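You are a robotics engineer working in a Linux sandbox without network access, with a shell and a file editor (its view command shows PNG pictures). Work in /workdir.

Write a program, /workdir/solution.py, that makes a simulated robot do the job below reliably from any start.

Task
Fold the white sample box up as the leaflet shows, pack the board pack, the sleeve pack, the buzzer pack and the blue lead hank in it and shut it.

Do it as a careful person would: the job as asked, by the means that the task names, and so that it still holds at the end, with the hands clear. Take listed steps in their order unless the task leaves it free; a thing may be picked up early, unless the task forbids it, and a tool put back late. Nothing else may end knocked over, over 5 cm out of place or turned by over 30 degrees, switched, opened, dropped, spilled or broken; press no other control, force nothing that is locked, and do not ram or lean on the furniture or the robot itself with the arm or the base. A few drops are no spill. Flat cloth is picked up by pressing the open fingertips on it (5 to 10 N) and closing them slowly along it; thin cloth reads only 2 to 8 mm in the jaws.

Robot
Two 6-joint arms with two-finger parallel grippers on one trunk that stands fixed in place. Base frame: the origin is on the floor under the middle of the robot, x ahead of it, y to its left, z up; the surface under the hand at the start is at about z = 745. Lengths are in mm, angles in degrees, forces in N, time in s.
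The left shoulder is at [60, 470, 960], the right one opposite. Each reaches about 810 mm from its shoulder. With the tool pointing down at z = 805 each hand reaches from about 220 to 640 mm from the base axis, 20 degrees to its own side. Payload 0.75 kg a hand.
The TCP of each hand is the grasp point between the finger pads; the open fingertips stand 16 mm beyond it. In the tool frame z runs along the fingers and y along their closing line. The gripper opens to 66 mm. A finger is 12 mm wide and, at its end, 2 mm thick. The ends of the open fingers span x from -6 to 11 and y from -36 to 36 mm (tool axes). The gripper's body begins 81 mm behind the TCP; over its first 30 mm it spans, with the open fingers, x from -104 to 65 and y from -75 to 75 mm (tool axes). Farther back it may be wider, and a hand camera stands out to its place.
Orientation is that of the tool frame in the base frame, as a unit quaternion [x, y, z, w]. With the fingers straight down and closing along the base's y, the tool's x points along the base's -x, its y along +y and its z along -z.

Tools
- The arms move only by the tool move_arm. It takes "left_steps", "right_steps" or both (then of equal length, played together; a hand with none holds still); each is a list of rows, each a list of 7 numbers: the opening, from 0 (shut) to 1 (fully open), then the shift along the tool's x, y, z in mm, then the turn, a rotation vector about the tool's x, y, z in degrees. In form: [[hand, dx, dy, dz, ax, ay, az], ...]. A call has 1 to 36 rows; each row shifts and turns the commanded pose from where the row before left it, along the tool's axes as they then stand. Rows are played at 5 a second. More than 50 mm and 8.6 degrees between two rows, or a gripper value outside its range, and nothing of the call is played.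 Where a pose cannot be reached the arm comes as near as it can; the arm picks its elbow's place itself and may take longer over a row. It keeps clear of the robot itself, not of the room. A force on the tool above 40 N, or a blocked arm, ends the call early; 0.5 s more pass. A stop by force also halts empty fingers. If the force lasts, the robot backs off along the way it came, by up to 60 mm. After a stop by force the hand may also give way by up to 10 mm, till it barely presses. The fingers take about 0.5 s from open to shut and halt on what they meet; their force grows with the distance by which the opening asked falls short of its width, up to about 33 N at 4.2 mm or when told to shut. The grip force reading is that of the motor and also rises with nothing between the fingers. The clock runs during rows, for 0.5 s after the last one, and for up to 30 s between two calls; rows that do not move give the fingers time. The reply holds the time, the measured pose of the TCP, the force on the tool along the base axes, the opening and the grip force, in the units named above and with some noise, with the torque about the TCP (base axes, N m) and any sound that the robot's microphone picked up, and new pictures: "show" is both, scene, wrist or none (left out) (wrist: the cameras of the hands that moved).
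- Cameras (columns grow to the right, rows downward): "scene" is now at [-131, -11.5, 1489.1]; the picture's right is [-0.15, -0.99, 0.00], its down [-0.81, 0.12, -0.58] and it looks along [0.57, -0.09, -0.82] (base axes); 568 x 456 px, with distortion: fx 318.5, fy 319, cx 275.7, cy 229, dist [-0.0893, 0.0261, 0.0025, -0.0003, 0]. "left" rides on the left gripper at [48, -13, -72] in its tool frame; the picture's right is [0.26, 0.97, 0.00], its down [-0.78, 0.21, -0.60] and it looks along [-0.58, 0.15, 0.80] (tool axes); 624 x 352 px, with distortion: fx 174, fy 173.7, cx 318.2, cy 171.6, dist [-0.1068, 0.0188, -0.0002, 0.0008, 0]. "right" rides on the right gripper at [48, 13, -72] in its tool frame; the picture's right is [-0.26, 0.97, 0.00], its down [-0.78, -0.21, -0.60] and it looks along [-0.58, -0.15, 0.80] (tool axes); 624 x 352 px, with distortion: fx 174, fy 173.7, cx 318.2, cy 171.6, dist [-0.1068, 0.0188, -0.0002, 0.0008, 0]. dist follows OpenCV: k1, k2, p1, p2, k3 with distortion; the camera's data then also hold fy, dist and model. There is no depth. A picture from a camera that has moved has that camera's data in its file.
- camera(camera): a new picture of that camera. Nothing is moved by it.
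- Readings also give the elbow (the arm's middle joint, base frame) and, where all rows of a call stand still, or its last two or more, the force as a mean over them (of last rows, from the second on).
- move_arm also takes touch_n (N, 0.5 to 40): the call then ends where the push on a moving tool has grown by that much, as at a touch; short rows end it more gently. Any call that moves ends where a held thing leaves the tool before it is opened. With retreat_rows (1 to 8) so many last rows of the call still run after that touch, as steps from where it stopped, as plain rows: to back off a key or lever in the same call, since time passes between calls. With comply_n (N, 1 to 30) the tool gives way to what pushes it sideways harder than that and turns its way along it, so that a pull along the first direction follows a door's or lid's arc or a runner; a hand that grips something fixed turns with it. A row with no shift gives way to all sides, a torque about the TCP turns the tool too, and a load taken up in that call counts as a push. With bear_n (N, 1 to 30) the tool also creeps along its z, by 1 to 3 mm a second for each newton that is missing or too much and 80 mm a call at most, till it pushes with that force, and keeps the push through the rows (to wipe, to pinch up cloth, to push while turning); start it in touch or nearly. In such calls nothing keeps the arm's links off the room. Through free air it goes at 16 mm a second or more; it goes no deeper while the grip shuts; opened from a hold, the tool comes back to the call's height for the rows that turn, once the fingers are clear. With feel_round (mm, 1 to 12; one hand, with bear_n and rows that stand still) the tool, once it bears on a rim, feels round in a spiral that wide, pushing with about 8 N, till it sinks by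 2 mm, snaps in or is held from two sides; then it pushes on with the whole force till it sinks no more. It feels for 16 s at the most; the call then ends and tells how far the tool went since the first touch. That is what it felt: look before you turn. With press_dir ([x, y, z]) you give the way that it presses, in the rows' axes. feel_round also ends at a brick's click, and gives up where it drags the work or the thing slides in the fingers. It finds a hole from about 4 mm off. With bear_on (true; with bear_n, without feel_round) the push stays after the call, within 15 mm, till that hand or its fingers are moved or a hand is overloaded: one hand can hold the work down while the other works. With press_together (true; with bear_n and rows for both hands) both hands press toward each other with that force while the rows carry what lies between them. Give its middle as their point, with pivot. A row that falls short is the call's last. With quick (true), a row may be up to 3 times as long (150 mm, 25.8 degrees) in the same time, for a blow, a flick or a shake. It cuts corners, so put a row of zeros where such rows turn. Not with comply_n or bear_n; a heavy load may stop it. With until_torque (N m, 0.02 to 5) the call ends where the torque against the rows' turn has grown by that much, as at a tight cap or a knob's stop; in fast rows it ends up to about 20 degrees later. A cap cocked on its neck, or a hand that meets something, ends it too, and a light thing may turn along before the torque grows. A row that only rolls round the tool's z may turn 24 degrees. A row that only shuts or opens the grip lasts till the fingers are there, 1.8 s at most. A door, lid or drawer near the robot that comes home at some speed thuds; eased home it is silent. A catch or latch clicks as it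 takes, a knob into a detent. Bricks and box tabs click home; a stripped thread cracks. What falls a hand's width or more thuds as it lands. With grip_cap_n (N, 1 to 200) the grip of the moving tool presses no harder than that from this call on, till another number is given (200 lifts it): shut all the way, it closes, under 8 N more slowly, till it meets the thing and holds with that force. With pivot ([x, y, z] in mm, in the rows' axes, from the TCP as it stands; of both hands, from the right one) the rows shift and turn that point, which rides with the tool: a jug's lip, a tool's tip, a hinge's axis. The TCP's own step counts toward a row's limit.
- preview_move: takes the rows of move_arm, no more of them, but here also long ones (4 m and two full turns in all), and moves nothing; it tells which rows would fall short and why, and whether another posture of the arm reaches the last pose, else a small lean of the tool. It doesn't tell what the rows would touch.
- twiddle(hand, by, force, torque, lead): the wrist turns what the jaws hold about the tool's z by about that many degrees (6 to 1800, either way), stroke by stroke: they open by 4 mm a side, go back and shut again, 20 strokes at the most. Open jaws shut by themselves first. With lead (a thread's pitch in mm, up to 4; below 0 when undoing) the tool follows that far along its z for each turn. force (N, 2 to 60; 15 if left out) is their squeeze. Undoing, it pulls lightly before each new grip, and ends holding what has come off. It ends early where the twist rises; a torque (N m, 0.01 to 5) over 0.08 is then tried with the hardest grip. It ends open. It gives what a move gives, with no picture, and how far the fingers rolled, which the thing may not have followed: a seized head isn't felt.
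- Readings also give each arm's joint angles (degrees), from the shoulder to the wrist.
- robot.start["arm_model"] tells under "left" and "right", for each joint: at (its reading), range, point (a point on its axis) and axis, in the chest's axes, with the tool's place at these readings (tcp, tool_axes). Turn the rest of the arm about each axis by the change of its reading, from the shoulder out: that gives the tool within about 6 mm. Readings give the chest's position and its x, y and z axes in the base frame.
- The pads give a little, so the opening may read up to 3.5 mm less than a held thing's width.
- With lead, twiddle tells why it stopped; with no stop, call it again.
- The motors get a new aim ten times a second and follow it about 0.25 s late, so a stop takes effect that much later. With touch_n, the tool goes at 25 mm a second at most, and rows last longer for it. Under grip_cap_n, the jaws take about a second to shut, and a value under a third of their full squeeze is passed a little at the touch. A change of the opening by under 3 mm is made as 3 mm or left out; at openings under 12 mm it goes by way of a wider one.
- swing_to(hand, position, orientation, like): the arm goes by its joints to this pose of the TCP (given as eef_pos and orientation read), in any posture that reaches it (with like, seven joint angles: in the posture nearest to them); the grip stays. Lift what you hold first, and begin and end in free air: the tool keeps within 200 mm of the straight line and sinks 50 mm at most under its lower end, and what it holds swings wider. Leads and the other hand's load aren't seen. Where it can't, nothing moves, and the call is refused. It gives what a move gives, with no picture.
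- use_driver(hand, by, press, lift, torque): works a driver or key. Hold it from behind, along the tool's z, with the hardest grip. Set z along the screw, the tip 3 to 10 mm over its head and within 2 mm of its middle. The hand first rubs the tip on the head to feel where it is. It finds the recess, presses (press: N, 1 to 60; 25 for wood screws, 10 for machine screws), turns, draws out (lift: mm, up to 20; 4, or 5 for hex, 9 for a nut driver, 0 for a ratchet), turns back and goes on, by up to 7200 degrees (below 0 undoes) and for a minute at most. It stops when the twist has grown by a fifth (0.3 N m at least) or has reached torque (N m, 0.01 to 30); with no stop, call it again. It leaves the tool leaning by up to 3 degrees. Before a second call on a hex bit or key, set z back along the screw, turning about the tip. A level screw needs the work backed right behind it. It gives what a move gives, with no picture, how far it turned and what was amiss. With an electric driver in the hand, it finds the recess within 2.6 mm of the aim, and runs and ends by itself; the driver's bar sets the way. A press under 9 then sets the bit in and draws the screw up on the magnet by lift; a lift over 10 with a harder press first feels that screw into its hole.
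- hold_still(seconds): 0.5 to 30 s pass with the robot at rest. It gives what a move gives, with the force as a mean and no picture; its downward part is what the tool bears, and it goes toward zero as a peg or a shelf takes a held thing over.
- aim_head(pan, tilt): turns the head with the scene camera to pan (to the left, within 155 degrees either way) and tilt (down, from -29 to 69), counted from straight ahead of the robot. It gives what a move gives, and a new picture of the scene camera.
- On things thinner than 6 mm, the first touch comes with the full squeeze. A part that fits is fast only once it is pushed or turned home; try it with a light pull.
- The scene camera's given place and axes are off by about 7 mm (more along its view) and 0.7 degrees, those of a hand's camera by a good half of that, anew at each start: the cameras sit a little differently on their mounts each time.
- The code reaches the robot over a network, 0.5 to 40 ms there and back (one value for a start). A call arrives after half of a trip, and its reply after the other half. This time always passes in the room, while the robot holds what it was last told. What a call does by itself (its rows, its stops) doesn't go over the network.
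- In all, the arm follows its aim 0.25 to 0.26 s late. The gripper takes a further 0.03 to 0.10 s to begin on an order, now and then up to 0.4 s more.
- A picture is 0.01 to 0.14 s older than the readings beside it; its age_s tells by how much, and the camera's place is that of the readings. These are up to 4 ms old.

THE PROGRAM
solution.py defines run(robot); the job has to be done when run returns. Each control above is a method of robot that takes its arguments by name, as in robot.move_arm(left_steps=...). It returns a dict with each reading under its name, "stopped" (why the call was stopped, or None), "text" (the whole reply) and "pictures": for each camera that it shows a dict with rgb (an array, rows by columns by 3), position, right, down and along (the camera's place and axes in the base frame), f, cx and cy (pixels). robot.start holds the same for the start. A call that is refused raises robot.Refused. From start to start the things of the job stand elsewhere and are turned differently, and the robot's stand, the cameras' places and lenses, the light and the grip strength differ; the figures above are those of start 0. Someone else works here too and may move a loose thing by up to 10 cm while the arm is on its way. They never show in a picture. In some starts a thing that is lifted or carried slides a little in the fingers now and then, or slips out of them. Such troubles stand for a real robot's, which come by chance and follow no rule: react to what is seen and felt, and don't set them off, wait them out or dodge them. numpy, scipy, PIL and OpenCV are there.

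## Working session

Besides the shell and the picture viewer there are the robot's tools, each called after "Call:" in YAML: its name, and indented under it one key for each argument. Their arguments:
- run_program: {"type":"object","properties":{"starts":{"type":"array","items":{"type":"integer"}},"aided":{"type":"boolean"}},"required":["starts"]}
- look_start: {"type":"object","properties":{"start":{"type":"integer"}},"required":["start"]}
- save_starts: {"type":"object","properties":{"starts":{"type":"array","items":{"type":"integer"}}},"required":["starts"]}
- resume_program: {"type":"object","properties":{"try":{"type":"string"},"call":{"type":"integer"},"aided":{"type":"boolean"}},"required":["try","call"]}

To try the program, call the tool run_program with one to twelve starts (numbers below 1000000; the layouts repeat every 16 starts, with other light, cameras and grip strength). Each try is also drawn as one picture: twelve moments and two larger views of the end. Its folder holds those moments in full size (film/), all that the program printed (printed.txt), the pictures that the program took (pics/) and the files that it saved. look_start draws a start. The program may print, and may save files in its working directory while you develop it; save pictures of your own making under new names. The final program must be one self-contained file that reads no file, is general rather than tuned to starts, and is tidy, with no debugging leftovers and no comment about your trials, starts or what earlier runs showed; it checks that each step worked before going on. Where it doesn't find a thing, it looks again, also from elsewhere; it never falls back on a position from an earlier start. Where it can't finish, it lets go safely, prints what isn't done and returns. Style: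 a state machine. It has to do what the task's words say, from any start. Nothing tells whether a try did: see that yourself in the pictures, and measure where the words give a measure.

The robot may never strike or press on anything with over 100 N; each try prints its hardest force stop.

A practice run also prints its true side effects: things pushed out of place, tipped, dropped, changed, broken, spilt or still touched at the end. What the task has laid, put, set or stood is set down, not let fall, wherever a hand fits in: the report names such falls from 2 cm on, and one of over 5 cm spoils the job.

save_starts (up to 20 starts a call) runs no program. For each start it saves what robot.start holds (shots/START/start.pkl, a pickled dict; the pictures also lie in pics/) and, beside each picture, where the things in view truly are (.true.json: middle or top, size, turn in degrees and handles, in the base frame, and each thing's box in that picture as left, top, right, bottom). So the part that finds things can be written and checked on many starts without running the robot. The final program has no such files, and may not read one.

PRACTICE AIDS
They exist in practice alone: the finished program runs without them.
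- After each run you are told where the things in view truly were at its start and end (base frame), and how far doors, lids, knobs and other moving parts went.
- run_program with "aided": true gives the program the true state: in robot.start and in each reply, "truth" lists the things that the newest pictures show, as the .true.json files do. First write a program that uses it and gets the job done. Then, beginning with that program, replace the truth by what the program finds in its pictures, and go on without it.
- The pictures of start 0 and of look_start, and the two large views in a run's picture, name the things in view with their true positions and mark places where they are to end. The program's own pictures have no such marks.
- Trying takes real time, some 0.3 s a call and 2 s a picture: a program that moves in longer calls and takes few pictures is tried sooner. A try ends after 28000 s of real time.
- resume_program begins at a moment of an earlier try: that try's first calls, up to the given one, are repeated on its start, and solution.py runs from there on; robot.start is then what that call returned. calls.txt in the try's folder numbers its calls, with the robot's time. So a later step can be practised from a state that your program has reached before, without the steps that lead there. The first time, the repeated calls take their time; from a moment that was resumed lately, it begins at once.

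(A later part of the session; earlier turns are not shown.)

```bash
cd /workdir && cat src/c_motion.py src/d_bench.py
```

```text
# ---------------------------------------------------------------- moving the soft arms

TCP, TIP, JAW = V(0, 0, 0), V(0, 0, 16), 66.0
SAG = rad([0, .114, .101, .124, .327, 0])           # per N m of weight
PLAY = rad([.156, .467, .183, .136, .203, .167])    # by which friction holds a joint back
PLAY_LOADED = rad([0, .08, .069, .175, .021, 0])    # more of it, per N m of load
STIFFNESS = V(70, 265, 227, 78, 37, 10)             # N m / rad

# A way puts the point `tip` of the tool at `point`; what it leaves out stays as it was.
Way = namedtuple('Way', 'point axes opening push tip', defaults=(None,) * 5)
Step = namedtuple('Step', 'q opening push tip')


def dwell(rows, **change):
    return [Way(**change)] + [Way()] * (rows - 1)


class Frame(namedtuple('Frame', 'axes origin')):
    """A frame in which ways are laid out."""

    def point(self, *local):
        return self.origin + self.axes @ V(*local)

    def local(self, point):
        return (point - self.origin) @ self.axes

    def way(self, point=None, axes=None, opening=None, push=None, tip=None):
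        return Way(None if point is None else self.point(*point), None if axes is None else self.axes @ axes,
                   opening, None if push is None else self.axes @ (push * np.ones(3)), tip)


class Arm:
    """An arm's state, and the rows that take it along a way in spite of its sag and friction."""

    def __init__(self, hand, belief, reply):
        self.hand, self.belief = hand, belief
        self.read(reply)
        self.goal = Step(self.q, JAW, np.zeros(3), TIP)
        self.lean, self.command, self.doubt = np.zeros(6), self.aim(self.goal, 0), 1.0

    def read(self, reply):
        self.q = read_joints(reply, self.hand)
        self.opening = reply[self.hand + '_opening']

    def pose(self, q, tip=TIP):
        p, R = forward(self.hand, q + self.belief[self.hand + ' joints'])
        return p + R @ tip, R

    def where(self, tip=TIP):
        return self.pose(self.q, tip)[0]

    def lag(self):
        """From where the working point is to where it should be."""
        return self.pose(self.goal.q, self.goal.tip)[0] - self.where(self.goal.tip)

    def solve(self, point, axes, tip=TIP, near=None):
        """The joint readings that put `tip` at a point, or None."""
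        error = self.belief[self.hand + ' joints']
        q = inverse(self.hand, point - axes @ tip, axes, near)
        return None if q is None or (q - error < LOW).any() or (q - error > HIGH).any() else q - error

    def reaches(self, point, axes, tip=TIP):
        q = self.solve(point, axes, tip)
        return q is not None and q[2] > rad(28) and q[1] < rad(66) and np.abs(q[3:]).max() < rad(165)

    def eased(self, point, axes, tip=TIP):
        """The axes, leant away from the shoulder as little as brings the point within easy reach."""
        across = unit(np.cross(point - shoulder(self.hand), EZ))
        for lean in rad(np.arange(0, 80, 3)):
            if self.reaches(point, turn(across * lean) @ axes, tip):
                return turn(across * lean) @ axes
        raise Trouble(f'the {self.hand} arm does not reach {np.round(point)}')

    def give(self, step):
        """How far the joints yield under a step's push."""
        p, R, points, axes = chain(self.hand, step.q)
        return np.cross(axes, p + R @ step.tip - points) @ step.push * 1e-3 / STIFFNESS

    def aim(self, step, lean):
        """The pose to command so that the arm comes to rest at a step, pushing as it says."""
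        p, R, points, axes = chain(self.hand, step.q)
        weight = np.zeros(6)
        for mass, centre, n in ((1.0, (points[0] + points[2]) / 2, 2), (0.9, (points[2] + points[3]) / 2, 4),
                                (0.9, points[3] + R[:, 2] * 90, 6)):
            weight[:n] += 9.81e-3 * mass * (np.cross(centre - points[:n], -EZ) * axes[:n]).sum(1)
        give = self.give(step)
        friction = PLAY + PLAY_LOADED * np.abs(weight - give * STIFFNESS)
        return forward(self.hand, step.q - SAG * weight + friction * lean + give)

    def rows(self, steps):
        rows = []
        for step in steps:
            self.lean = np.clip(self.lean + (step.q - self.goal.q + 0.4 * self.give(step)) / rad(0.06), -1, 1)
            self.goal = step
            (p0, R0), (p1, R1) = self.command, self.aim(step, self.lean)
            shift, twist = R0.T @ (p1 - p0), rotvec(R0.T @ R1)
            k = min(1, 49.5 / (norm(shift) + 1e-9), rad(8.5) / (norm(twist) + 1e-9))
            rows.append(np.r_[np.clip(step.opening / JAW, 0, 1), k * shift, deg(k * twist)].tolist())
            self.command = p0 + R0 @ shift * k, R0 @ turn(twist * k)
        return rows

    def learn(self, gain):
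        """At rest in free air: infer from where the arm is what command it is following."""
        (p0, R0), (p1, R1) = self.command, self.aim(self.goal._replace(q=self.q), self.lean)
        self.command = p0 + gain * (p1 - p0), R0 @ turn(gain * rotvec(R0.T @ R1))

    def line(self, ways, pace=20.0, swing=5.0, start=None):
        """Steps along straight lines through the ways, of at most `pace` mm and `swing` degrees."""
        last, steps = start or self.goal, []
        for way in ways:
            tip = way.tip if way.tip is not None else last.tip if way.point is None else TIP
            p, R = self.pose(last.q, tip)
            point = p if way.point is None else way.point
            twist = np.zeros(3) if way.axes is None else rotvec(R.T @ way.axes)
            opening = last.opening if way.opening is None else way.opening
            push, before = last.push if way.push is None else way.push * np.ones(3), last.push
            n = int(max(1, np.ceil(norm(point - p) / pace - 0.01), np.ceil(deg(norm(twist)) / swing - 0.01)))
            for k in np.arange(1, n + 1) / n:
                q = last.q if way.point is None else self.solve(p + (point - p) * k, R @ turn(twist * k), tip, last.q)
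                if q is None or np.abs(q - last.q).max() > rad(40):
                    raise Trouble(f'the {self.hand} arm does not reach {np.round(point)}')
                last = Step(q, opening, before + (push - before) * k, tip)
                steps.append(last)
        return steps

    def follows(self, ways):
        """Whether the arm can go through the ways once it is at the first."""
        q = self.solve(ways[0].point, ways[0].axes)
        with contextlib.suppress(Trouble):
            return q is not None and bool(self.line(ways, start=self.goal._replace(q=q)))
        return False

    def swing(self, q, opening, last, floor):
        """Steps straight through joint space, raised wherever the fingertips would pass under `floor`."""
        poses = [self.pose(last.q + (q - last.q) * k) for k in np.linspace(0, 1, 13)]
        need = [max(norm(b[0] - a[0]) / 36, deg(norm(rotvec(a[1].T @ b[1]))) / 7.2) for a, b in zip(poses, poses[1:])]
        n = int(max(1, np.ceil(12 * max(need)), np.ceil(np.abs(q - last.q).max() / rad(10))))
        floor, steps = min(floor, poses[0][0][2], poses[-1][0][2]), []
        for k in np.arange(1, n + 1) / n:
            between = last.q + (q - last.q) * k
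            p, R = self.pose(between)
            raised = self.solve(p + EZ * max(0, floor - p[2]), R, TIP, between)
            steps.append(Step(between if raised is None else raised, opening, np.zeros(3), TIP))
        return steps

    def route(self, way, height):
        """Steps up to a height over the table, across, and down to a way."""
        tip, steps = TIP if way.tip is None else way.tip, []
        p, R = self.pose(self.goal.q)
        if p[2] < TABLE + height - 5:
            up = V(*p[:2], TABLE + height)
            steps = self.line([Way(up, self.eased(up, R), push=0)])
        last, top = ([self.goal] + steps)[-1], V(*way.point[:2], max(way.point[2], TABLE + height))
        q = self.solve(top, self.eased(top, way.axes, tip), tip)
        steps += self.swing(q, last.opening if way.opening is None else way.opening, last, TABLE + height)
        return steps + self.line([way], start=steps[-1])


class Rig:
    """Both arms and the cameras."""

    def __init__(self, robot):
        self.robot, self.belief = robot, Belief()
        self.arms = {hand: Arm(hand, self.belief, robot.start) for hand in SIDE}
        self.left, self.right = self.arms.values()
        self.heard = ''

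    def call(self, control, **arguments):
        try:
            reply = getattr(self.robot, control)(**arguments)
        except self.robot.Refused as refusal:
            raise Trouble(f'{control} was refused: {refusal}') from None
        self.heard += str(reply.get('heard') or '')
        return reply

    def take(self, reply):
        for arm in self.arms.values():
            arm.read(reply)
        return reply

    def play(self, plans, free=False, **options):
        """Play steps, given for one arm or both; `free` says that they end touching nothing."""
        n = max(map(len, plans.values()))
        plans = {arm: [steps[(i * len(steps) - 1) // n] for i in range(1, n + 1)] for arm, steps in plans.items()}
        for i in range(0, n, 36):
            rows = {arm.hand + '_steps': arm.rows(steps[i:i + 36]) for arm, steps in plans.items()}
            reply = self.take(self.call('move_arm', **rows, **options))
            short = [key for key in reply if 'out of reach' in key]
            if reply['stopped'] or short:
                for arm in plans:
                    arm.goal = arm.goal._replace(q=arm.q, push=np.zeros(3))
                    arm.learn(1)
                    arm.doubt = 1.0
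                raise Trouble(f'a move ended early: {reply["stopped"] or reply[short[0]]}')
        for arm in plans if free else ():
            arm.learn(arm.doubt)
            arm.doubt = max(0.3, arm.doubt / (1 + arm.doubt))

    def move(self, arm, *ways, pace=20.0, swing=5.0, **options):
        self.play({arm: arm.line(ways, pace, swing)}, **options)

    def travel(self, arm, way, height=80, **options):
        self.play({arm: arm.route(way, height)}, free=True, **options)

    def park(self, *arms, height=110):
        """Take arms out of the head camera's view of the table."""
        self.play({arm: arm.route(Way(V(290, 430 * SIDE[arm.hand], 960), DOWN, JAW), height) for arm in arms},
                  free=True, grip_cap_n=200)

    def wait(self, seconds):
        self.take(self.call('hold_still', seconds=seconds))

    def look(self, name, aim=None):
        """A new picture; with `aim`, the head is first turned to that pan and tilt."""
        reply = self.call('camera', camera=name) if aim is None else self.call('aim_head', pan=aim[0], tilt=aim[1])
        return View(name, reply['pictures'][name], self.arms[name].q if name in self.arms else None)

# ---------------------------------------------------------------- finding and handling the things

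# Calibration poses about a target: along and across the line from the shoulder, height, the two leans, spin.
CALIBRATION = [(0, 0, 140, 0, 0, 130), (50, 10, 80, .5, 0, -40), (-50, 0, 80, .25, -.35, 85),
               (0, 40, 80, .1, .35, 180), (40, -50, 80, .45, -.25, -120)]
HEAD_AIMS = [(5, 52), (22, 48), (-12, 48), (5, 62)]
PACK_SEEN = 0.2


class Bench(Rig):
    """The rig with what it knows of the table, the box and the packs."""

    def __init__(self, robot):
        super().__init__(robot)
        self.near = self.right_edge = self.foot = None
        self.holding = {}       # arm: the part of the box that it holds
        self.spots = {}         # pack: where it lies on the table
        self.packed = {}        # pack: where it lies in the box's frame
        self.load = None        # the pack in the right hand, and its frame at the fingertips

    @property
    def loose(self):
        return [pack for pack in (BOARD, SLEEVE, BUZZER, HANK) if pack not in self.packed]

    @property
    def box(self):
        """The frame on the table under the middle of the box's floor."""
        x, y, yaw, rise = self.belief['box'][:4]
        return Frame(rz(yaw), V(x, y, TABLE + rise))

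    def panel(self, name, pitch=0.0, angles=None):
        """The flat blank's frame as it rides on a panel, with the box tipped about its front edge."""
        R, t = (part[NUMBER[name]] for part in self.belief.frames(self.belief.bent(angles or {})))
        Q, edge = turn(self.box.axes[:, 0] * rad(pitch)), self.box.point(0, -80.5, 0)
        return Frame(Q @ R, edge + Q @ (t - edge))

    @property
    def headroom(self):
        """The height at which fingertips pass over all of the box."""
        return max(80, self.belief.rim()[:, 2].max() - TABLE + 35)

    def sight(self, camera, moved=None, guesses=({},), turns=40, aim=None):
        """Fit the box to a new picture, from each guess at its creases; search if it is not where it was."""
        view, belief = self.look(camera, aim), self.belief
        belief.loosen((3 if self.holding else 6) if moved is None else moved)
        for name in set().union(*guesses):
            belief.bend(name, belief.angle(name), 7)
        fit = belief.best_fit(view, guesses)
        if not fit.sound and turns:
            lost = copy.deepcopy(belief)
            lost.suppose(lost.at['place'], lost.search(view, rad(np.arange(-turns, turns + 1, 5))), (15, 15, 0.1))
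            fit = max(fit, lost.best_fit(view, guesses), key=lambda f: f.merit)
        if fit.sound:
            belief.adopt(fit)
        return view if fit.sound else None

    def locate(self, *cameras, **options):
        """Find the box with the first of the cameras that shows it."""
        for camera in cameras:
            view = self.sight(camera, **options)
            if view:
                return view
        raise Trouble('the box is not seen')

    def overview(self, **options):
        """Find the box with the head camera, turning the head if need be."""
        for aim in HEAD_AIMS:
            view = self.sight('scene', aim=aim, **options)
            if view:
                return view
        raise Trouble('the box is not seen')

    def approach(self, arm, way, height=80, **options):
        """Go to a way that is clear of the box, and look from there."""
        aimed = self.box.origin
        self.travel(arm, way, height)
        self.locate(arm.hand, 'scene', **options)
        if norm(self.box.origin - aimed) > 20:
            raise Trouble('the box has moved')

    def calibrate_arm(self, arm, target):
        """Learn an arm's joint errors and its camera's mount from views of the blank."""
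        belief, out = self.belief, unit((target - shoulder(arm.hand)) * [1, 1, 0])
        across, used = np.cross(EZ, out) * SIDE[arm.hand], 0
        for along, aside, height, lean, tilt, spin in CALIBRATION:
            point = target + along * out + aside * across + height * EZ
            axes = tool(lean * out + tilt * across - EZ, x=np.cos(rad(spin)) * out + np.sin(rad(spin)) * across)
            self.travel(arm, Way(point, arm.eased(point, axes), JAW), height=75)
            view, guesses = self.look(arm.hand), np.tile(belief.x, (3, 1))
            guesses[:, belief.at[arm.hand + ' joints'][3]] += rad([0, -4, 4])
            fit = max((belief.fit(view, guess) for guess in guesses[:1 if used else 3]), key=lambda f: f.merit)
            if fit.sound:
                belief.adopt(fit)
                used += 1
        if used < 4:
            raise Trouble(f'the {arm.hand} camera does not show the blank')

    def carry(self, arm, x, y, yaw=0.0):
        """Slide the box, which the arm grips, to a place."""
        box, (p, R) = self.box, arm.pose(arm.goal.q)
        there = Frame(rz(rad(yaw)), V(x, y, box.origin[2]))
        self.move(arm, there.way(box.local(p), box.axes.T @ R), pace=12, swing=3)
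        self.belief.x[self.belief.at['place']] = x, y, rad(yaw)
        self.belief.loosen(2)

    def grip(self, arm, low, high, what, rows=5, **options):
        """Shut the jaws, and check that they hold something of the right thickness."""
        self.move(arm, *dwell(rows, opening=0), **options)
        if not low < arm.opening < high:
            raise Trouble(f'the {arm.hand} hand missed {what}')

    # ------------------------------------------------------------ packs

    def find_packs(self, view):
        """Note where the packs that are still to be packed show on the table."""
        found = {}
        for pack in sorted(self.loose, key=lambda pack: pack is SLEEVE):
            spot = find_pack(self.belief, view, pack, (self.near, self.right_edge), (self.foot, 400), 2.5,
                             taken=[spot.point for spot in found.values()])
            if spot.score > PACK_SEEN:
                found[pack] = spot
        self.spots.update(found)

    def seek(self, pack):
        """Look for a pack with the head camera, then with the right hand's camera from several places."""
        self.spots.pop(pack, None)
        self.park(self.right)
        self.find_packs(self.look('scene'))
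        for x, y in ((360, -260), (460, -200), (460, -70), (360, -120)):
            if pack not in self.spots:
                point = V(x, y, TABLE + 150)
                self.travel(self.right, Way(point, self.right.eased(point, DOWN), JAW), height=150)
                self.find_packs(self.look('right'))
        if pack not in self.spots:
            raise Trouble(f'the {pack.name} is not found')

    def over(self, spot, height):
        """The way with the right hand's jaws across a pack."""
        along = V(np.cos(spot.yaw), np.sin(spot.yaw), 0)
        axes = tool(-EZ, x=-along if along @ (1, 0.3, 0) > 0 else along)
        point = spot.point + height * EZ
        return Way(point, self.right.eased(point, axes))

    def in_reach(self, spot):
        return norm((spot.point - shoulder('right'))[:2]) < 610

    def drag(self, pack):
        """Press on a pack that lies too far off and draw it nearer."""
        arm, spot = self.right, self.spots[pack]
        off = (spot.point - shoulder('right')) * [1, 1, 0]
        back = unit(-unit(off) - 0.3 * EY)
        start = spot.point + 6 * back + pack.height * EZ
        end = start + back * (norm(off) - 555)
        tip = V(6, 0, 16)
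        axes = arm.eased(start, tool(-EZ - 0.4 * back, x=back), tip)
        self.move(arm, Way(start + 12 * EZ, axes, 22, tip=tip), free=True)
        self.move(arm, Way(start, tip=tip), *dwell(2, push=-6 * EZ), Way(push=2 * back - 6 * EZ), Way(end, tip=tip),
                  Way(push=0), Way(end + 30 * EZ, tip=tip), pace=8)
        self.spots[pack] = spot._replace(point=spot.point + end - start)

    def pick(self, pack):
        """Grip a pack across its width."""
        arm = self.right
        for _ in range(8):
            if pack not in self.spots:
                self.seek(pack)
            spot = self.spots.pop(pack)
            above, out = self.over(spot, 85), unit((spot.point - shoulder('right')) * [1, 1, 0])
            axes = above.axes if self.in_reach(spot) else arm.eased(above.point, tool(0.4 * out - EZ, x=-out))
            self.travel(arm, Way(above.point, axes, JAW), height=85)
            seen = find_pack(self.belief, self.look('right'), pack, spot.point[:2] - 45, spot.point[:2] + 45, 1.5,
                             taken=[other.point for other in self.spots.values()])
            if seen.score < PACK_SEEN:
                continue
            self.spots[pack] = seen
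            if norm(seen.point - spot.point) > 22:
                continue
            if not self.in_reach(seen):
                self.drag(pack)
                continue
            way = self.over(seen, 4)
            way = way._replace(point=way.point + EZ * abs(way.axes[2, 1]) * pack.width / 2)
            self.travel(arm, way._replace(point=way.point + 32 * EZ), height=36)
            self.move(arm, way, Way(), pace=10)
            del self.spots[pack]
            if arm.lag()[2] > -8:
                self.move(arm, *dwell(6, opening=0), grip_cap_n=20)
                if abs(arm.opening - pack.width + 1.5) < 6:
                    p, R = arm.pose(arm.q)
                    self.load = pack, Frame(R.T @ rz(seen.yaw), R.T @ (seen.point - p))
                    return
            self.move(arm, *dwell(4, opening=JAW), Way(way.point + 50 * EZ))
            self.spots[pack] = seen
        raise Trouble(f'the {pack.name} cannot be picked up')

    def over_place(self, point, yaw, height):
        """The way that has the gripped pack at a height over a place."""
        (pack, held), arm = self.load, self.right
        R, tip = arm.pose(arm.goal.q)[1], TIP + held.origin
        lengthwise = rz(yaw) if (R @ held.axes)[:, 0] @ rz(yaw)[:, 0] > 0 else rz(yaw + np.pi)
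        axes = arm.eased(point, lengthwise @ held.axes.T, tip)
        tilt = np.abs((axes @ held.axes)[2, :2]) @ (pack.length / 2, pack.width / 2)
        return Way(point + EZ * (height + tilt), axes, tip=tip)

    def hover(self, point, yaw, height):
        """Lift the gripped pack and carry it over a place."""
        pack, way, p = self.load[0], self.over_place(point, yaw, height), self.right.pose(self.right.goal.q)[0]
        self.move(self.right, Way(V(*p[:2], point[2] + height + 4)), way, Way(), swing=6)
        if self.right.opening < pack.width - 10:
            raise Trouble(f'the {pack.name} slipped out')

    def set_down(self, point, yaw, height):
        """Set the gripped pack down on a place, let go of it and rise to a height."""
        arm, pack, way = self.right, self.load[0], self.over_place(point, yaw, 0)
        self.move(arm, way._replace(point=way.point + 12 * EZ), Way(), pace=12)
        self.move(arm, way._replace(point=way.point + arm.lag() * [1, 1, 0]), Way(push=-2 * EZ), Way(), pace=5)
        self.load = None
        self.move(arm, *dwell(4, opening=pack.width + 7, push=0), way._replace(point=way.point + height * EZ),
                  pace=12, grip_cap_n=200)

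    def put_aside(self, height):
        pack, place = self.load[0], self.free_place()
        self.hover(place, 0, height)
        self.set_down(place, 0, 36)
        self.spots[pack] = Spot(place, 0.0, 1.0)

    def free_place(self):
        """A place on the right of the table, clear of the other packs."""
        places = grid((max(self.near + 50, 300), max(self.right_edge + 42, -380)),
                      (min(self.near + 270, 540), -175), 5).reshape(-1, 3)
        room = np.min([np.full(len(places), 95)] + [norm(places - s.point, axis=1) for s in self.spots.values()], 0)
        return places[np.argmax(room - 0.05 * norm(places - (350, -300, TABLE), axis=1))]
```

```bash
cd /workdir && sed -n 1,330p src/e_job.py
```

```text
# ---------------------------------------------------------------- the job

STATES = {
    'survey': 'finding the box', 'calibrate': 'finding the box', 'clear': 'making room',
    'sides': 'sides up', 'square': 'sides up', 'ears': 'ears in', 'front': 'front wall up',
    'roll': 'inner wall into its slots', 'lock': 'inner wall into its slots', 'back': 'back wall up',
    'wings': 'wings in', 'flap': 'flap in', 'fill': 'packing', 'shut': 'lid shut', 'inspect': 'lid shut',
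}
MOST_TRIES = 6
HALF = {-1: 'left', 1: 'right'}                     # the box's left half lies toward the robot
END = {-1: 'front', 1: 'back'}
STROKES = [(11, 17, 4), (13, 18, 6), (9, 17, 3), (15, 19, 8)]      # squeeze, push down, push inward (N)
BERTHS = {BOARD: (38, 30), SLEEVE: (-38, 30), BUZZER: (38, -25), HANK: (-37, -25)}


def angles_of(crease, *angles):
    """Guesses at a crease, after the one that it is as believed."""
    return [{}] + [{crease: angle} for angle in angles]


LOCKED = {'front': 89.6, 'top': 79, 'inner': 101}
FRONTS = [{}, LOCKED] + [dict(zip(LOCKED, shape)) for shape in ((0, 0, 0), (35, 0, 0), (50, 46, 52))]
LIDS = [{}] + [{'back': back, 'lid': lid} for back, lid in ((0, 0), (20, 10), (37, 25), (60, 50), (80, 70), (89, 92))]
DOUBTS = {'front': FRONTS, 'roll': FRONTS, 'lock': FRONTS, 'back': LIDS, 'shut': LIDS, 'inspect': LIDS}


class Pinch:
    """The left hand astride the crease of side `s`, one fingertip on the floor and the other outside."""

    LENGTH = 51.5

    def __init__(self, bench, s):
        self.bench, self.arm, self.s = bench, bench.left, s
        self.lean = max((0.15, -0.15, 0.3, -0.3, 0.45, -0.45), key=lambda lean: min(40, self.free_roll(lean)))
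        self.most = self.free_roll(self.lean)
        if self.most < 20:
            raise Trouble(f'the left arm does not reach the {HALF[s]} side')

    def free_roll(self, lean):
        """How far the hand can roll if it leans so along the crease."""
        self.lean = lean
        for roll in range(0, 56, 4):
            point, axes, _, _, tip = self.way(5, 0, roll, 3)
            if not self.arm.reaches(point, axes, tip) or self.arm.solve(point, axes, tip)[4] < rad(20):
                return roll - 4
        return 52

    def tip(self, gap):
        return V(6 * np.sign(self.lean), -self.s * gap / 2, 16)

    def way(self, inset, height, roll, gap, asked=None, down=0, inward=0):
        """The hand rolled about its inner fingertip, which is `inset` from the crease."""
        axes = turn(-self.s * rad(roll) * EY) @ tool((0, -self.lean, -1), y=EX)
        point = self.s * (86.5 - inset), 10, CARD + height + 2 * np.sin(rad(max(0, roll)))
        return self.bench.box.way(point, axes, gap if asked is None else asked, (-self.s * inward, 0, -down),
                                  self.tip(gap))

    def follow(self, inset):
        """The box has gone with the inner fingertip."""
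        belief = self.bench.belief
        shift = self.arm.where(self.tip(self.arm.opening)) - self.way(inset, 0, 0, 0).point
        belief.x[belief.at['place'][:2]] += shift[:2]

    def stroke(self, angle, squeeze, down, inward):
        """Pinch the side between its edge and the floor, and roll the hand to bend it up."""
        move, arm, way = self.bench.move, self.arm, self.way
        reach, rise = self.LENGTH * np.cos(angle), self.LENGTH * np.sin(angle)
        inset, asked = JAW - reach - 4, reach - 8
        move(arm, way(inset, 12, -2.6, JAW), Way(), free=True)
        move(arm, way(inset, 0, -2.6, JAW), way(inset, 0, -2.6, JAW, JAW, down),
             *[way(inset + 1, 0, -2.6, 62, asked, down, inward)] * 7, pace=4, grip_cap_n=squeeze)
        inset = arm.opening - reach
        self.follow(inset)
        rolls = np.r_[-2, -1.2, 0, 2, np.linspace(5, self.most, 11)]
        across = np.minimum(self.LENGTH, inset * np.sin(rad(rolls)) + rise)
        gaps = inset * np.cos(rad(rolls)) + np.sqrt(self.LENGTH ** 2 - across ** 2)
        move(arm, *[way(inset + min(3, k / 4), 0, roll, gap, asked, down, inward)
                    for k, (roll, gap) in enumerate(zip(rolls, gaps))], pace=8, swing=6.5)
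        wide = min(JAW, arm.opening + 4)
        move(arm, way(inset, 1, self.most, wide), way(inset, 5, self.most, wide), way(6, 8, self.most - 7, JAW),
             way(6, 14, 10, JAW), pace=8, swing=6.5)

    def fold_over(self):
        """Shut the jaws on the side, which stands it up, and twist it inward and back."""
        move, arm, way = self.bench.move, self.arm, self.way
        move(arm, way(10, 12, -2, JAW), Way(), free=True)
        move(arm, way(10, 0, -2, JAW), way(10, 0, -2, JAW, JAW, 7), pace=4)
        move(arm, *[way(2 + 8 * gap / JAW, 0, 0, gap, gap - 3, 7) for gap in np.linspace(60, 3, 10)], *dwell(3),
             pace=8, grip_cap_n=25)
        if not 0.8 < arm.opening < 5:
            raise Trouble(f'the left hand missed the {HALF[self.s]} side')
        self.follow(2)
        move(arm, way(2, 0, min(47, self.most), 3, 0, 7))
        self.bench.wait(4)
        move(arm, way(2, 0, 0, 3, 0, 4), way(2, 3, 0, 3, 0), grip_cap_n=200)


def leaning(angle):
    """Tool axes with the jaws closing across the front wall, and the fingers leant toward the lid."""
    return tool((0, np.sin(rad(angle)), -np.cos(rad(angle))), x=-EX)


class Job(Bench):
    """The job's states. Each gives the name of the next one, or raises Trouble and is begun anew."""

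    def __init__(self, robot):
        super().__init__(robot)
        self.done, self.tries = set(), Counter()

    @property
    def work_x(self):
        return np.clip(self.near + 75, 378, 410)

    def survey(self):
        self.park(self.left, self.right)
        self.belief.suppose(self.belief.at['place'], (420, 150, 0), (30, 30, 0.2))
        view = self.overview(turns=180)
        self.near, self.right_edge, self.foot = find_table(self.belief, view)
        self.belief.backdrop = self.near + 4, self.foot - 4
        return 'calibrate'

    def calibrate(self):
        self.belief.forget()
        self.overview(moved=0, turns=180)
        x, y = self.belief['place'][:2]
        x = np.clip(x, 340, self.foot - 200)
        for arm, target in ((self.left, V(x, np.clip(y, 100, 240), TABLE)),
                            (self.right, V(x, np.clip(y - 130, -40, 60), TABLE))):
            self.calibrate_arm(arm, target)
            self.park(arm)
        self.locate('scene', moved=0)
        self.belief.freeze()
        return 'clear'

    def clear(self):
        """Move the packs off the part of the table where the box is folded."""
        for _ in range(8):
            self.spots.clear()
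            self.find_packs(self.overview())
            for pack in self.loose:
                if pack not in self.spots:
                    self.seek(pack)
            strays = [pack for pack, spot in self.spots.items() if spot.point[1] > -160]
            if not strays:
                return 'sides'
            for pack in sorted(strays, key=lambda pack: norm(self.spots[pack].point - shoulder('right'))):
                self.pick(pack)
                self.put_aside(28)
            self.park(self.right)
        raise Trouble('the packs stay in the way')

    # ------------------------------------------------------------ the two sides

    def raise_side(self, s):
        """Bend a side up stroke by stroke, then grip it by its faces and fold it over. The grip stays."""
        side, height = HALF[s] + ' side', 70
        for stroke in range(10):
            pinch, aimed = Pinch(self, s), self.box.origin
            self.travel(self.left, pinch.way(10, 55, 0, JAW), height=height)
            self.locate('left', 'scene', guesses=angles_of(side, 0, 15, 30, 50, 75))
            self.belief.bend(side, self.belief.angle(side))
            if norm(self.box.origin - aimed) > 20:
                continue
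            if self.belief.angle(side) > 27:
                pinch.fold_over()
                return pinch
            pinch.stroke(rad(max(0, self.belief.angle(side))), *STROKES[stroke // 2 % len(STROKES)])
            height = 0
        raise Trouble(f'the {side} does not come up')

    def side_room(self, s):
        """How much room the hand has at a side, before the robot's stand or the leaflet."""
        x = self.box.point(s * 138, 10, 0)[0]
        return self.foot - 77 - x if s > 0 else x - max(247, self.near - 50)

    def sides(self):
        self.locate('scene')
        flat = sorted((s for s in HALF if HALF[s] + ' side' not in self.done), key=self.side_room, reverse=True)
        for s in flat:
            pinch = self.raise_side(s)
            if s == flat[-1]:
                x = self.work_x
            else:
                x = max(self.near + 85, 392) if s > 0 else max(self.near + 75, min(385, self.foot - 215))
            self.carry(self.left, x, 200)
            self.move(self.left, pinch.way(24, 3, 0, 52), *dwell(3), pinch.way(24, 75, 0, 52), pace=15)
            side = HALF[s] + ' side'
            self.belief.bend(side, 75)
            self.locate('left', 'scene', guesses=angles_of(side, 55, 30))
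            if self.belief.angle(side) < 50:
                raise Trouble(f'the {side} does not stay up')
            self.belief.bend(side, self.belief.angle(side), 3)
            self.done.add(side)
        return 'square'

    # ------------------------------------------------------------ holding the box

    def hold_side(self):
        """The left hand grips the side that faces the robot."""
        if self.holding.get(self.left) != 'side':
            self.approach(self.left, self.box.way((-88, 52, 74), tool((0, -.5, -1), x=EY), 44), self.headroom)
            self.move(self.left, self.box.way((-88, 28, 26)), pace=10)
            self.grip(self.left, 0.8, 5, 'the left side', grip_cap_n=200)
            self.move(self.left, self.box.way((-86.5, 28, 26)))
            self.holding[self.left] = 'side'

    def at_front(self, pitch=0.0, height=20, opening=None):
        return self.panel('floor', pitch).way((0, -75.7, height), tool((.2, 0, -1), x=-EX), opening)

    def hold_front(self):
        """The left hand lets go, and the right hand grips the finished front wall."""
        self.release(self.left)
        if self.holding.get(self.right) != 'front':
            self.approach(self.right, self.at_front(height=80, opening=40))
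            self.move(self.right, self.at_front(), pace=12)
            self.grip(self.right, 6, 12, 'the front wall', grip_cap_n=200)
            self.holding[self.right] = 'front'

    def pin(self):
        """The right hand presses the blank's front end on the table."""
        if self.holding.get(self.right) != 'end':
            self.bring(self.left, self.work_x, 200)
            self.approach(self.right, self.box.way((0, -195, 70), tool((.25, .8, -1), y=(1, -.2, 0)), 60))
            self.move(self.right, self.box.way((0, -180, 14)), Way(), free=True)
            self.move(self.right, self.box.way((0, -180, 5)), Way(push=-10 * EZ), pace=4)
            self.holding[self.right] = 'end'

    def release(self, arm):
        """Let go of the box and draw the hand back along its fingers."""
        if self.holding.pop(arm, None):
            p, R = arm.pose(arm.goal.q)
            self.move(arm, *dwell(4, opening=max(30, arm.opening), push=0), Way(p - 55 * R[:, 2]), pace=14)

    def bring(self, arm, x, y):
        """Find the box, and slide it to a place unless it is about there."""
        self.locate('scene', 'left', 'right')
        if norm(self.box.origin[:2] - (x, y)) > 22 or abs(self.belief['place'][2]) > rad(7):
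            (self.hold_side if arm is self.left else self.hold_front)()
            self.carry(arm, x, y)
            self.locate('scene', arm.hand)
        self.release(arm)

    @contextlib.contextmanager
    def tipped(self, pitch):
        """While the right hand tips the box forward, which raises the lid's end to the left hand."""
        ways = [self.at_front(angle) for angle in np.linspace(0, pitch, 7)]
        self.move(self.right, *ways)
        try:
            yield
        finally:
            self.release(self.left)
            if norm(self.right.pose(self.right.goal.q)[0] - ways[0].point) > 2:
                self.move(self.right, *ways[::-1])

    # ------------------------------------------------------------ squaring the sides, and the ears

    def push_over(self, s):
        """Lay a side over inward with one fingertip and keep it there, so that it springs back to upright."""
        arm, tip = self.left, V(0, s * JAW / 2, 16)

        def way(angle, force=0.0, toward=None):
            a, b, lean = rad(angle), rad(toward or angle), rad(13.8) * np.clip((angle - 70) / 50, 0, 1)
            point = s * (86.5 + 36 * np.cos(a) + 1.5 * np.sin(a)), 10, 1.5 + 36 * np.sin(a) - 1.5 * np.cos(a)
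            return self.box.way(point, tool((s * np.sin(lean), -.1, -np.cos(lean)), y=EX), JAW,
                                force * V(-s * np.sin(b), 0, np.cos(b)), tip)

        above = self.box.way((s * 112, 10, 75), tool((0, -.1, -1), y=EX), JAW, 0, tip)
        self.approach(arm, above, 75)
        self.move(arm, self.box.way((s * 122, 10, 55), tip=tip), self.box.way((s * 122, 10, 30), tip=tip), pace=12)
        self.move(arm, way(70), *[way(angle, angle / 35) for angle in range(80, 131, 10)], way(140, 5),
                  way(153, 9, 160), *[way(153, 14, 165)] * 3, pace=6)
        self.wait(22)
        self.move(arm, *[way(angle) for angle in range(150, 79, -10)], above, pace=10)

    def square(self):
        self.pin()
        for s in (1, -1):
            side, ears = HALF[s] + ' side', [f'{HALF[s]} {end} ear' for end in END.values()]
            for _ in range(3):
                if self.belief.angle(side) < 86:
                    self.push_over(s)
                    self.belief.bend(side, 90, 5)
                    for ear in ears:
                        self.belief.bend(ear, -28, 12)
                    self.locate('left', 'scene', moved=10)
            if self.belief.angle(side) < 84:
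                raise Trouble(f'the {side} does not stay upright')
        return 'ears'

    def fold_ear(self, s, e):
        """Grip an ear by its faces and twist it well past square about its upright crease."""
        arm, ear = self.left, f'{HALF[s]} {END[e]} ear'

        def way(angle, flip, height=28, opening=None):
            out = V(-s * np.sin(rad(angle)), e * np.cos(rad(angle)), 0)
            point = V(86.5 * s, 75.8 * e, height) + out * (37.5 + 5.5 * flip)
            return self.box.way(point, tool(-EZ, x=flip * out), opening)

        flips = [flip for flip in (-1, 1) if arm.follows([way(angle, flip) for angle in range(-15, 156, 10)])]
        if not flips:
            raise Trouble(f'the left arm does not reach the {ear}')
        flip = flips[0]
        self.approach(arm, way(-10, flip, 75, 56), 75, guesses=angles_of(ear, 30, 60, 88))
        start = max(-10, self.belief.angle(ear))
        self.move(arm, way(start, flip, 75), way(start, flip), pace=12, swing=8)
        self.grip(arm, 0.8, 5, 'the ' + ear, grip_cap_n=200)
        self.move(arm, *[way(angle, flip) for angle in np.linspace(start, 147, 21)], swing=8)
        self.wait(12)
        self.belief.bend(ear, 87 if arm.opening > 0.8 else 45)
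        self.belief.bend(HALF[s] + ' side', 89.5, 1.5)
        self.move(arm, *[way(angle, flip) for angle in np.linspace(147, 88, 9)], *dwell(3, opening=20),
                  way(88, flip, 75), swing=8)
        self.locate('left', 'scene', guesses=angles_of(ear, 45, -20))
        if self.belief.angle(ear) < 75:
            raise Trouble(f'the {ear} does not stay in')
        self.belief.bend(ear, 87.5, 1.5)
        self.done.add(ear)

    def ears(self):
        self.pin()
        for e in (1, -1):
            for s in (1, -1):
                if f'{HALF[s]} {END[e]} ear' not in self.done:
                    self.fold_ear(s, e)
        self.release(self.right)
        return 'front'

    # ------------------------------------------------------------ the front wall
```

```bash
cd /workdir && sed -n 331,600p src/e_job.py; cat src/z_run.py
```

```text
    def see_front(self, expected):
        """How far up the front wall is."""
        self.locate('right', 'scene', guesses=[expected] + FRONTS[1:])
        return self.belief.angle('front')

    def front(self):
        """The left hand lifts the blank so that the right fingers get under its front end and push the wall up."""
        left, right = self.left, self.right
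        if self.belief.angle('front') > 20:
            return 'roll'
        self.hold_side()
        self.carry(left, self.work_x, 130)
        self.approach(right, self.box.way((-10, -215, 60), leaning(40), 0))
        box, (p, R) = self.box, left.pose(left.goal.q)
        self.move(right, box.way((-10, -202, 14)), Way(), free=True)
        self.move(left, Way(p + 30 * EZ, turn(box.axes[:, 0] * rad(-5)) @ R), pace=8)
        self.move(right, box.way((-10, -182, 10)), pace=8)
        self.play({right: right.line([box.way((-10, -170, 18)), box.way((-5, -150, 30))], pace=4),
                   left: left.line([Way(p, R)], pace=4)})
        self.move(right, box.way((0, -125, 36)), box.way((10, -105, 40)), box.way((10, -83, 40), push=3 * EY),
                  box.way((10, -200, 40), push=0), box.way((10, -215, 95)), pace=8)
        if self.see_front({'front': 35}) < 20:
            raise Trouble('the front wall does not come up')
        return 'roll'

    def roll(self):
        """One finger keeps the front wall up while the other turns the inner wall over and down."""
        arm, front = self.right, self.belief.angle('front')
        if not 20 <= front < 80:
            return 'front' if front < 20 else 'lock'
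        self.hold_side()
        self.carry(self.left, self.work_x, 25)
        self.approach(arm, self.box.way((10, -205, 95), leaning(40), 0), 95)
        box, self.heard = self.box, ''

        def way(angle, radius, lean, opening, force=4):
            a = rad(angle)
            normal = V(0, np.cos(a), -np.sin(a))
            point = V(10, -76 + radius * np.sin(a), 52 + radius * np.cos(a)) - 4.5 * normal
            return box.way(point, leaning(lean), opening, force * normal, V(0, opening / 2, 16))

        if self.belief.angle('top') + self.belief.angle('inner') < 50:
            # The fingertips keep to the inner wall's face, since they would catch in a crease.
            sweep = [(130, front - 11)] + [(80, angle) for angle in np.linspace(front - 11, 86, 6)]
            self.move(arm, *[box.way((10, -79 - r * np.cos(rad(a)), r * np.sin(rad(a)))) for r, a in sweep], pace=10)
            self.move(arm, way(15, 31, 40, 0), way(35, 36, 30, 0), way(60, 36, 20, 20),
                      way(75, 36, 12, 40), way(90, 36, 8, 50), pace=8)
        else:
            self.move(arm, *[box.way((10, y, z), leaning(lean), JAW, tip=V(0, -JAW / 2, 16)) for y, z, lean in
                             ((-190, 60, 50), (-140, 30, 55), (-110, 28, 55), (-83, 36, 45), (-83, 40, 20))], pace=10)
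        self.move(arm, way(105, 36, 4, 50, 5), way(120, 36, 0, 47, 6), way(135, 36, 0, 40, 7), pace=8)
        self.move(arm, way(150, 36, 0, 30, 5), way(165, 36, 0, 20, 2), box.way((10, -75.8, 26), None, 0, 0), pace=8)
        self.slide_home(10)
        return 'lock'

    def slide_home(self, x):
        """Pinch both walls together, then slide down them with a light grip, which draws the tabs into their slots."""
        arm, box = self.right, self.box
        self.move(arm, *dwell(5, opening=0), grip_cap_n=200)
        for squeeze, height in ((10, 20), (14, 14), (18, 8)):
            if 6 < arm.opening < 12 and self.heard.count('click') < 2:
                self.move(arm, *dwell(3), grip_cap_n=squeeze)
                self.move(arm, box.way((x, -75.8, height), push=-squeeze * EZ), *dwell(8), pace=3)
        self.move(arm, Way(push=0), *dwell(4, opening=25), box.way((x, -75.8, 95)), grip_cap_n=200)
        if self.see_front(LOCKED) < 80:
            raise Trouble('the inner wall does not stay down')

    def lock(self):
        """Unless both tabs have clicked, slide the inner wall home over each."""
        for x in (-40, 40):
            if self.heard.count('click') < 2:
                self.hold_side()
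                self.approach(self.right, self.box.way((x, -75.8, 80), leaning(0), 36), guesses=FRONTS)
                if self.belief.angle('front') < 80:
                    return 'roll'
                self.move(self.right, self.box.way((x, -75.8, 26)), pace=12)
                self.slide_home(x)
        for name, angle in LOCKED.items():
            self.belief.bend(name, angle)
        return 'back'

    # ------------------------------------------------------------ the back wall, the wings and the flap

    def at_flap(self, off=0.0, pitch=0.0, opening=None, push=0.0, **angles):
        return self.panel('flap', pitch, angles).way((0, 296 + off, 0), tool(-EY, x=-EX), opening, -push * EY)

    def back(self):
        """The left hand takes the lid by its flap and raises it with the back wall."""
        left, right, back, lid = self.left, self.right, self.belief.angle('back') - 2, self.belief.angle('lid') - 1
        if back > 30:
            return 'wings'
        self.hold_front()
        self.carry(right, 389, 25)
        pitch = np.clip(27 - back - lid, 0, 30)
        self.travel(left, self.at_flap(55, pitch, JAW, back=back, lid=lid), max(140, self.headroom))
        with self.tipped(pitch):
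            self.move(left, self.at_flap(0, pitch, back=back, lid=lid))
            self.holding[left] = 'flap'
            self.grip(left, 0.8, 5, 'the flap', 6)
            stages = [(pitch * max(0, 1 - 2 * k), back + (88 - back) * k, lid + (8 - lid) * min(1, 3 * k))
                      for k in np.linspace(0, 1, 22)]
            self.play({left: left.line([self.at_flap(0, pitch, back=back, lid=lid) for pitch, back, lid in stages], 30, 7),
                       right: right.line([self.at_front(pitch) for pitch, _, _ in stages], 30, 7)})
            self.wait(15)
            self.move(left, self.at_flap(back=88, lid=16), pace=8)
            self.move(left, *[self.at_flap(push=10 * np.sin(np.pi * k), back=88 - 50 * k, lid=16 + 44 * k)
                              for k in np.linspace(0, 1, 12)])
            self.wait(4)
            self.move(left, *[self.at_flap(back=38, lid=60 - 35 * k) for k in np.linspace(0, 1, 8)], pace=30)
        self.belief.bend('back', 37)
        self.belief.bend('lid', 25)
        self.locate('scene', 'left', guesses=LIDS[:3])
        if self.belief.angle('back') < 30:
            raise Trouble('the back wall does not stay up')
        return 'wings'

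    def fold_wing(self, s):
        """Grip a wing from the lid's end and twist it well past square."""
        arm, wing = self.left, HALF[s] + ' wing'
        fingers = V(-s * np.sin(rad(20)), -np.cos(rad(20)), 0)

        def way(angle, off=0.0, opening=None):
            frame = self.panel(wing, pitch, {wing: angle})
            return frame.way(V(s * 113, 242, 0) - off * fingers, tool(fingers, x=-s * EX), opening)

        self.carry(self.right, *((365, 30, 18) if s > 0 else (389, 30, -5)))
        self.locate('scene', 'right', guesses=angles_of(wing, 45, 88))
        start, pitch = self.belief.angle(wing), np.clip(74 - self.belief.angle('back') - self.belief.angle('lid'), 0, 30)
        self.travel(arm, way(start, 50, JAW), 240)
        with self.tipped(pitch):
            self.move(arm, way(start))
            self.holding[arm] = wing
            self.grip(arm, 0.8, 5, 'the ' + wing, 6)
            self.move(arm, *[way(angle) for angle in np.linspace(start, 155, 22)], swing=8)
            self.wait(15)
            self.move(arm, *[way(angle) for angle in np.linspace(155, 90, 9)], swing=8)
        self.belief.bend(wing, 88)
        self.locate('scene', 'left', guesses=angles_of(wing, 30, 0))
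        if self.belief.angle(wing) < 75:
            raise Trouble(f'the {wing} does not stay in')
        self.belief.bend(wing, 87.5, 1.5)
        self.done.add(wing)

    def wings(self):
        self.hold_front()
        for s in (1, -1):
            if HALF[s] + ' wing' not in self.done:
                self.fold_wing(s)
        return 'flap'

    def flap(self):
        arm = self.left
        self.hold_front()
        self.carry(self.right, 389, 30, -5)
        self.locate('scene', 'right', guesses=angles_of('flap', 25, 53))
        back, start = self.belief.angle('back'), self.belief.angle('flap')
        if start > 40:
            return 'fill'
        self.travel(arm, self.at_flap(52, opening=JAW), 250)
        self.move(arm, self.at_flap(2))
        self.holding[arm] = 'flap'
        self.grip(arm, 0.8, 5, 'the flap', 6)
        self.move(arm, *[self.at_flap(2, back=back - 12 * k, flap=start + (110 - start) * k)
                         for k in np.linspace(0, 1, 16)], swing=8)
        self.move(arm, *[self.at_flap(2, back=back - 12 * k, flap=55 + 55 * k) for k in np.linspace(1, 0, 9)], swing=8)
        self.release(arm)
        self.belief.bend('flap', 53)
        self.locate('scene', 'left', guesses=angles_of('flap', 0))
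        if self.belief.angle('flap') < 35:
            raise Trouble('the flap does not stay in')
        return 'fill'

    # ------------------------------------------------------------ packing and shutting

    def check_in(self, pack):
        """Look into the box with the right hand's camera, and note the pack if it lies there."""
        view = self.sight('right') or self.look('right')
        middle, taken = self.box.origin[:2], [self.box.point(*place) for place in self.packed.values()]
        spot = find_pack(self.belief, view, pack, middle - (72, 62), middle + (72, 62), 1.5, CARD, taken)
        if spot.score > PACK_SEEN:
            self.packed[pack] = self.box.local(spot.point)
        return pack in self.packed

    def stow(self, pack):
        """Put a pack in its berth, after seeing that the box is still there."""
        self.pick(pack)
        self.done.add(pack)
        for _ in range(3):
            aimed = self.box.point(*BERTHS[pack], CARD)
            self.hover(aimed, self.belief['place'][2], 63)
            self.locate('right', 'scene')
            if norm(self.box.point(*BERTHS[pack], CARD) - aimed) < 12:
                self.set_down(self.box.point(*BERTHS[pack], CARD), self.belief['place'][2], 71)
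                if self.check_in(pack):
                    return
                break
        raise Trouble(f'the {pack.name} is not in the box')

    def fill(self):
        self.bring(self.right, self.work_x, -10)
        self.park(self.left, height=self.headroom)
        for pack in self.loose:
            if pack in self.done:
                self.travel(self.right, self.box.way((0, -10, 110), DOWN, JAW), 110)
            if not (pack in self.done and self.check_in(pack)):
                self.stow(pack)
        return 'shut'

    def behind_lid(self, back, lid, on_lid=0.0, on_wall=0.0, off=0.0):
        """The left hand's way with one fingertip behind the back wall and the other behind the lid."""
        box, angles = self.box, {'back': back, 'lid': lid}
        wall, top = self.panel('back', angles=angles), self.panel('lid', angles=angles)
        low = box.local(wall.point(0, 111, -CARD / 2))
        high = min((box.local(top.point(0, y, -CARD / 2)) for y in np.arange(170, 200, 0.5)),
                   key=lambda point: abs(norm(point - low) - JAW))
        axes = leaning(max(28, deg(np.arctan2(low[1] - high[1], high[2] - low[2]))) - 90)
        return box.way(high + axes[:, 1] * JAW / 2 - off * axes[:, 2], axes, JAW,
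                       on_lid * top.axes[:, 2] @ box.axes - on_wall * EY)

    def astride(self, upper, lower, forward=0.0, down=0.0):
        """The right hand's way with one fingertip on the lid and the other before the flap."""
        upper, lower = V(0, *upper), V(0, *lower)
        gap = upper - lower
        return self.box.way((upper + lower) / 2, leaning(deg(np.arctan2(gap[2], gap[1]))), min(JAW, norm(gap)),
                            (0, forward, -down))

    def shut(self):
        """The left hand brings the lid over, the right hand tucks the flap in and presses the lid down."""
        left, right, astride, behind = self.left, self.right, self.astride, self.behind_lid
        self.bring(right, self.work_x, -10)
        self.approach(right, self.box.way((0, -110, 75), leaning(45), 0), 75)
        self.move(right, self.box.way((0, -90, 38)), self.box.way((0, -82, 38)), pace=10)
        self.locate('scene', 'right', moved=3)
        box, back, lid = self.box, self.belief.angle('back'), self.belief.angle('lid')
        start = behind(back, lid, off=70)
        self.travel(left, start._replace(point=start.point + 60 * box.axes[:, 1]), 240)
        self.move(left, start, behind(back, lid, off=5), free=True)
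        self.move(left, *[behind(back + (90 - back) * k, lid + (35 - lid) * k, 2 * k) for k in np.linspace(0, 1, 12)],
                  *[behind(90, 35 + 31 * k, 3, 1.5 * (1 - k)) for k in np.linspace(0, 1, 10)])
        for name, angle in (('back', 90), ('lid', 66)):
            self.belief.bend(name, angle)
        self.move(right, box.way((0, -130, 42)), box.way((0, -135, 140), leaning(20)), astride((-38, 145), (-104, 145)),
                  astride((-38, 106), (-103, 95), 0, 1), pace=15)
        self.move(left, box.way((0, 85, 80), leaning(-45), JAW, 0), box.way((0, 100, 75), opening=0), Way(),
                  box.way((0, 90, 46)), box.way((0, 77, 46)), pace=8)
        self.move(right, astride((-35, 106), (-92, 95), 0, .5), astride((-33, 106), (-82, 92), 0, .5),
                  astride((-30, 106), (-74, 88), .5, .5), astride((-28, 106), (-66, 84), 1, .5),
                  astride((-28, 106), (-62, 81), 1.5, .5), pace=4)
        self.move(right, astride((-31, 96), (-63, 71), 1.5, 1), astride((-34, 84), (-66, 59), 1.5, 1), pace=4)
        self.move(right, astride((-36, 76), (-76, 60), 0, 1.5), astride((-40, 70), (-86, 64), 0, 2),
                  astride((-42, 54), (-88, 60), 0, 3), pace=4)
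        self.wait(25)
        self.move(left, box.way((0, 140, 70)), pace=10)
        self.move(right, Way(push=0), box.way((0, -100, 120)), pace=10)
        for name, angle in (('back', 89), ('lid', 92), ('flap', 88)):
            self.belief.bend(name, angle)
        return 'inspect'

    def inspect(self):
        self.park(self.left, self.right)
        self.wait(10)
        self.overview(guesses=LIDS)
        if self.belief.angle('back') + self.belief.angle('lid') < 174:
            return 'shut'
        return 'finished'

    # ------------------------------------------------------------ going from state to state

    def let_go(self):
        """Set down what is carried, open the hands, draw them back along the fingers and park them."""
        if self.load and abs(self.right.opening - self.load[0].width) < 10:
            with contextlib.suppress(Trouble):
                self.put_aside(66)
        self.load = None
        self.holding.clear()
        for arm in (self.right, self.left):
            p, R = arm.pose(arm.goal.q)
            for ways in (dwell(4, opening=min(JAW, arm.opening + 20), push=0), [Way(p - 50 * R[:, 2])]):
                with contextlib.suppress(Trouble):
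                    self.move(arm, *ways, pace=12, grip_cap_n=200)
        for arm in (self.right, self.left):
            with contextlib.suppress(Trouble):
                self.park(arm, height=self.headroom)

    def step(self, state):
        """Carry out a state and give the next one. After trouble, let go and see how the box is now."""
        self.tries[state] += 1
        try:
            return getattr(self, state)()
        except Trouble as trouble:
            self.note(state, trouble)
        self.let_go()
        with contextlib.suppress(Trouble):
            self.overview(moved=12, guesses=DOUBTS.get(state, [{}]))
        return state

    @staticmethod
    def note(state, trouble):
        print(f'{state}: {trouble}')


def run(robot):
    job, state = Job(robot), 'survey'
    while state != 'finished' and job.tries[state] < MOST_TRIES:
        state = job.step(state)
    if state != 'finished':
        job.let_go()
        print('Not done:', ', '.join(dict.fromkeys(list(STATES.values())[list(STATES).index(state):])))
```

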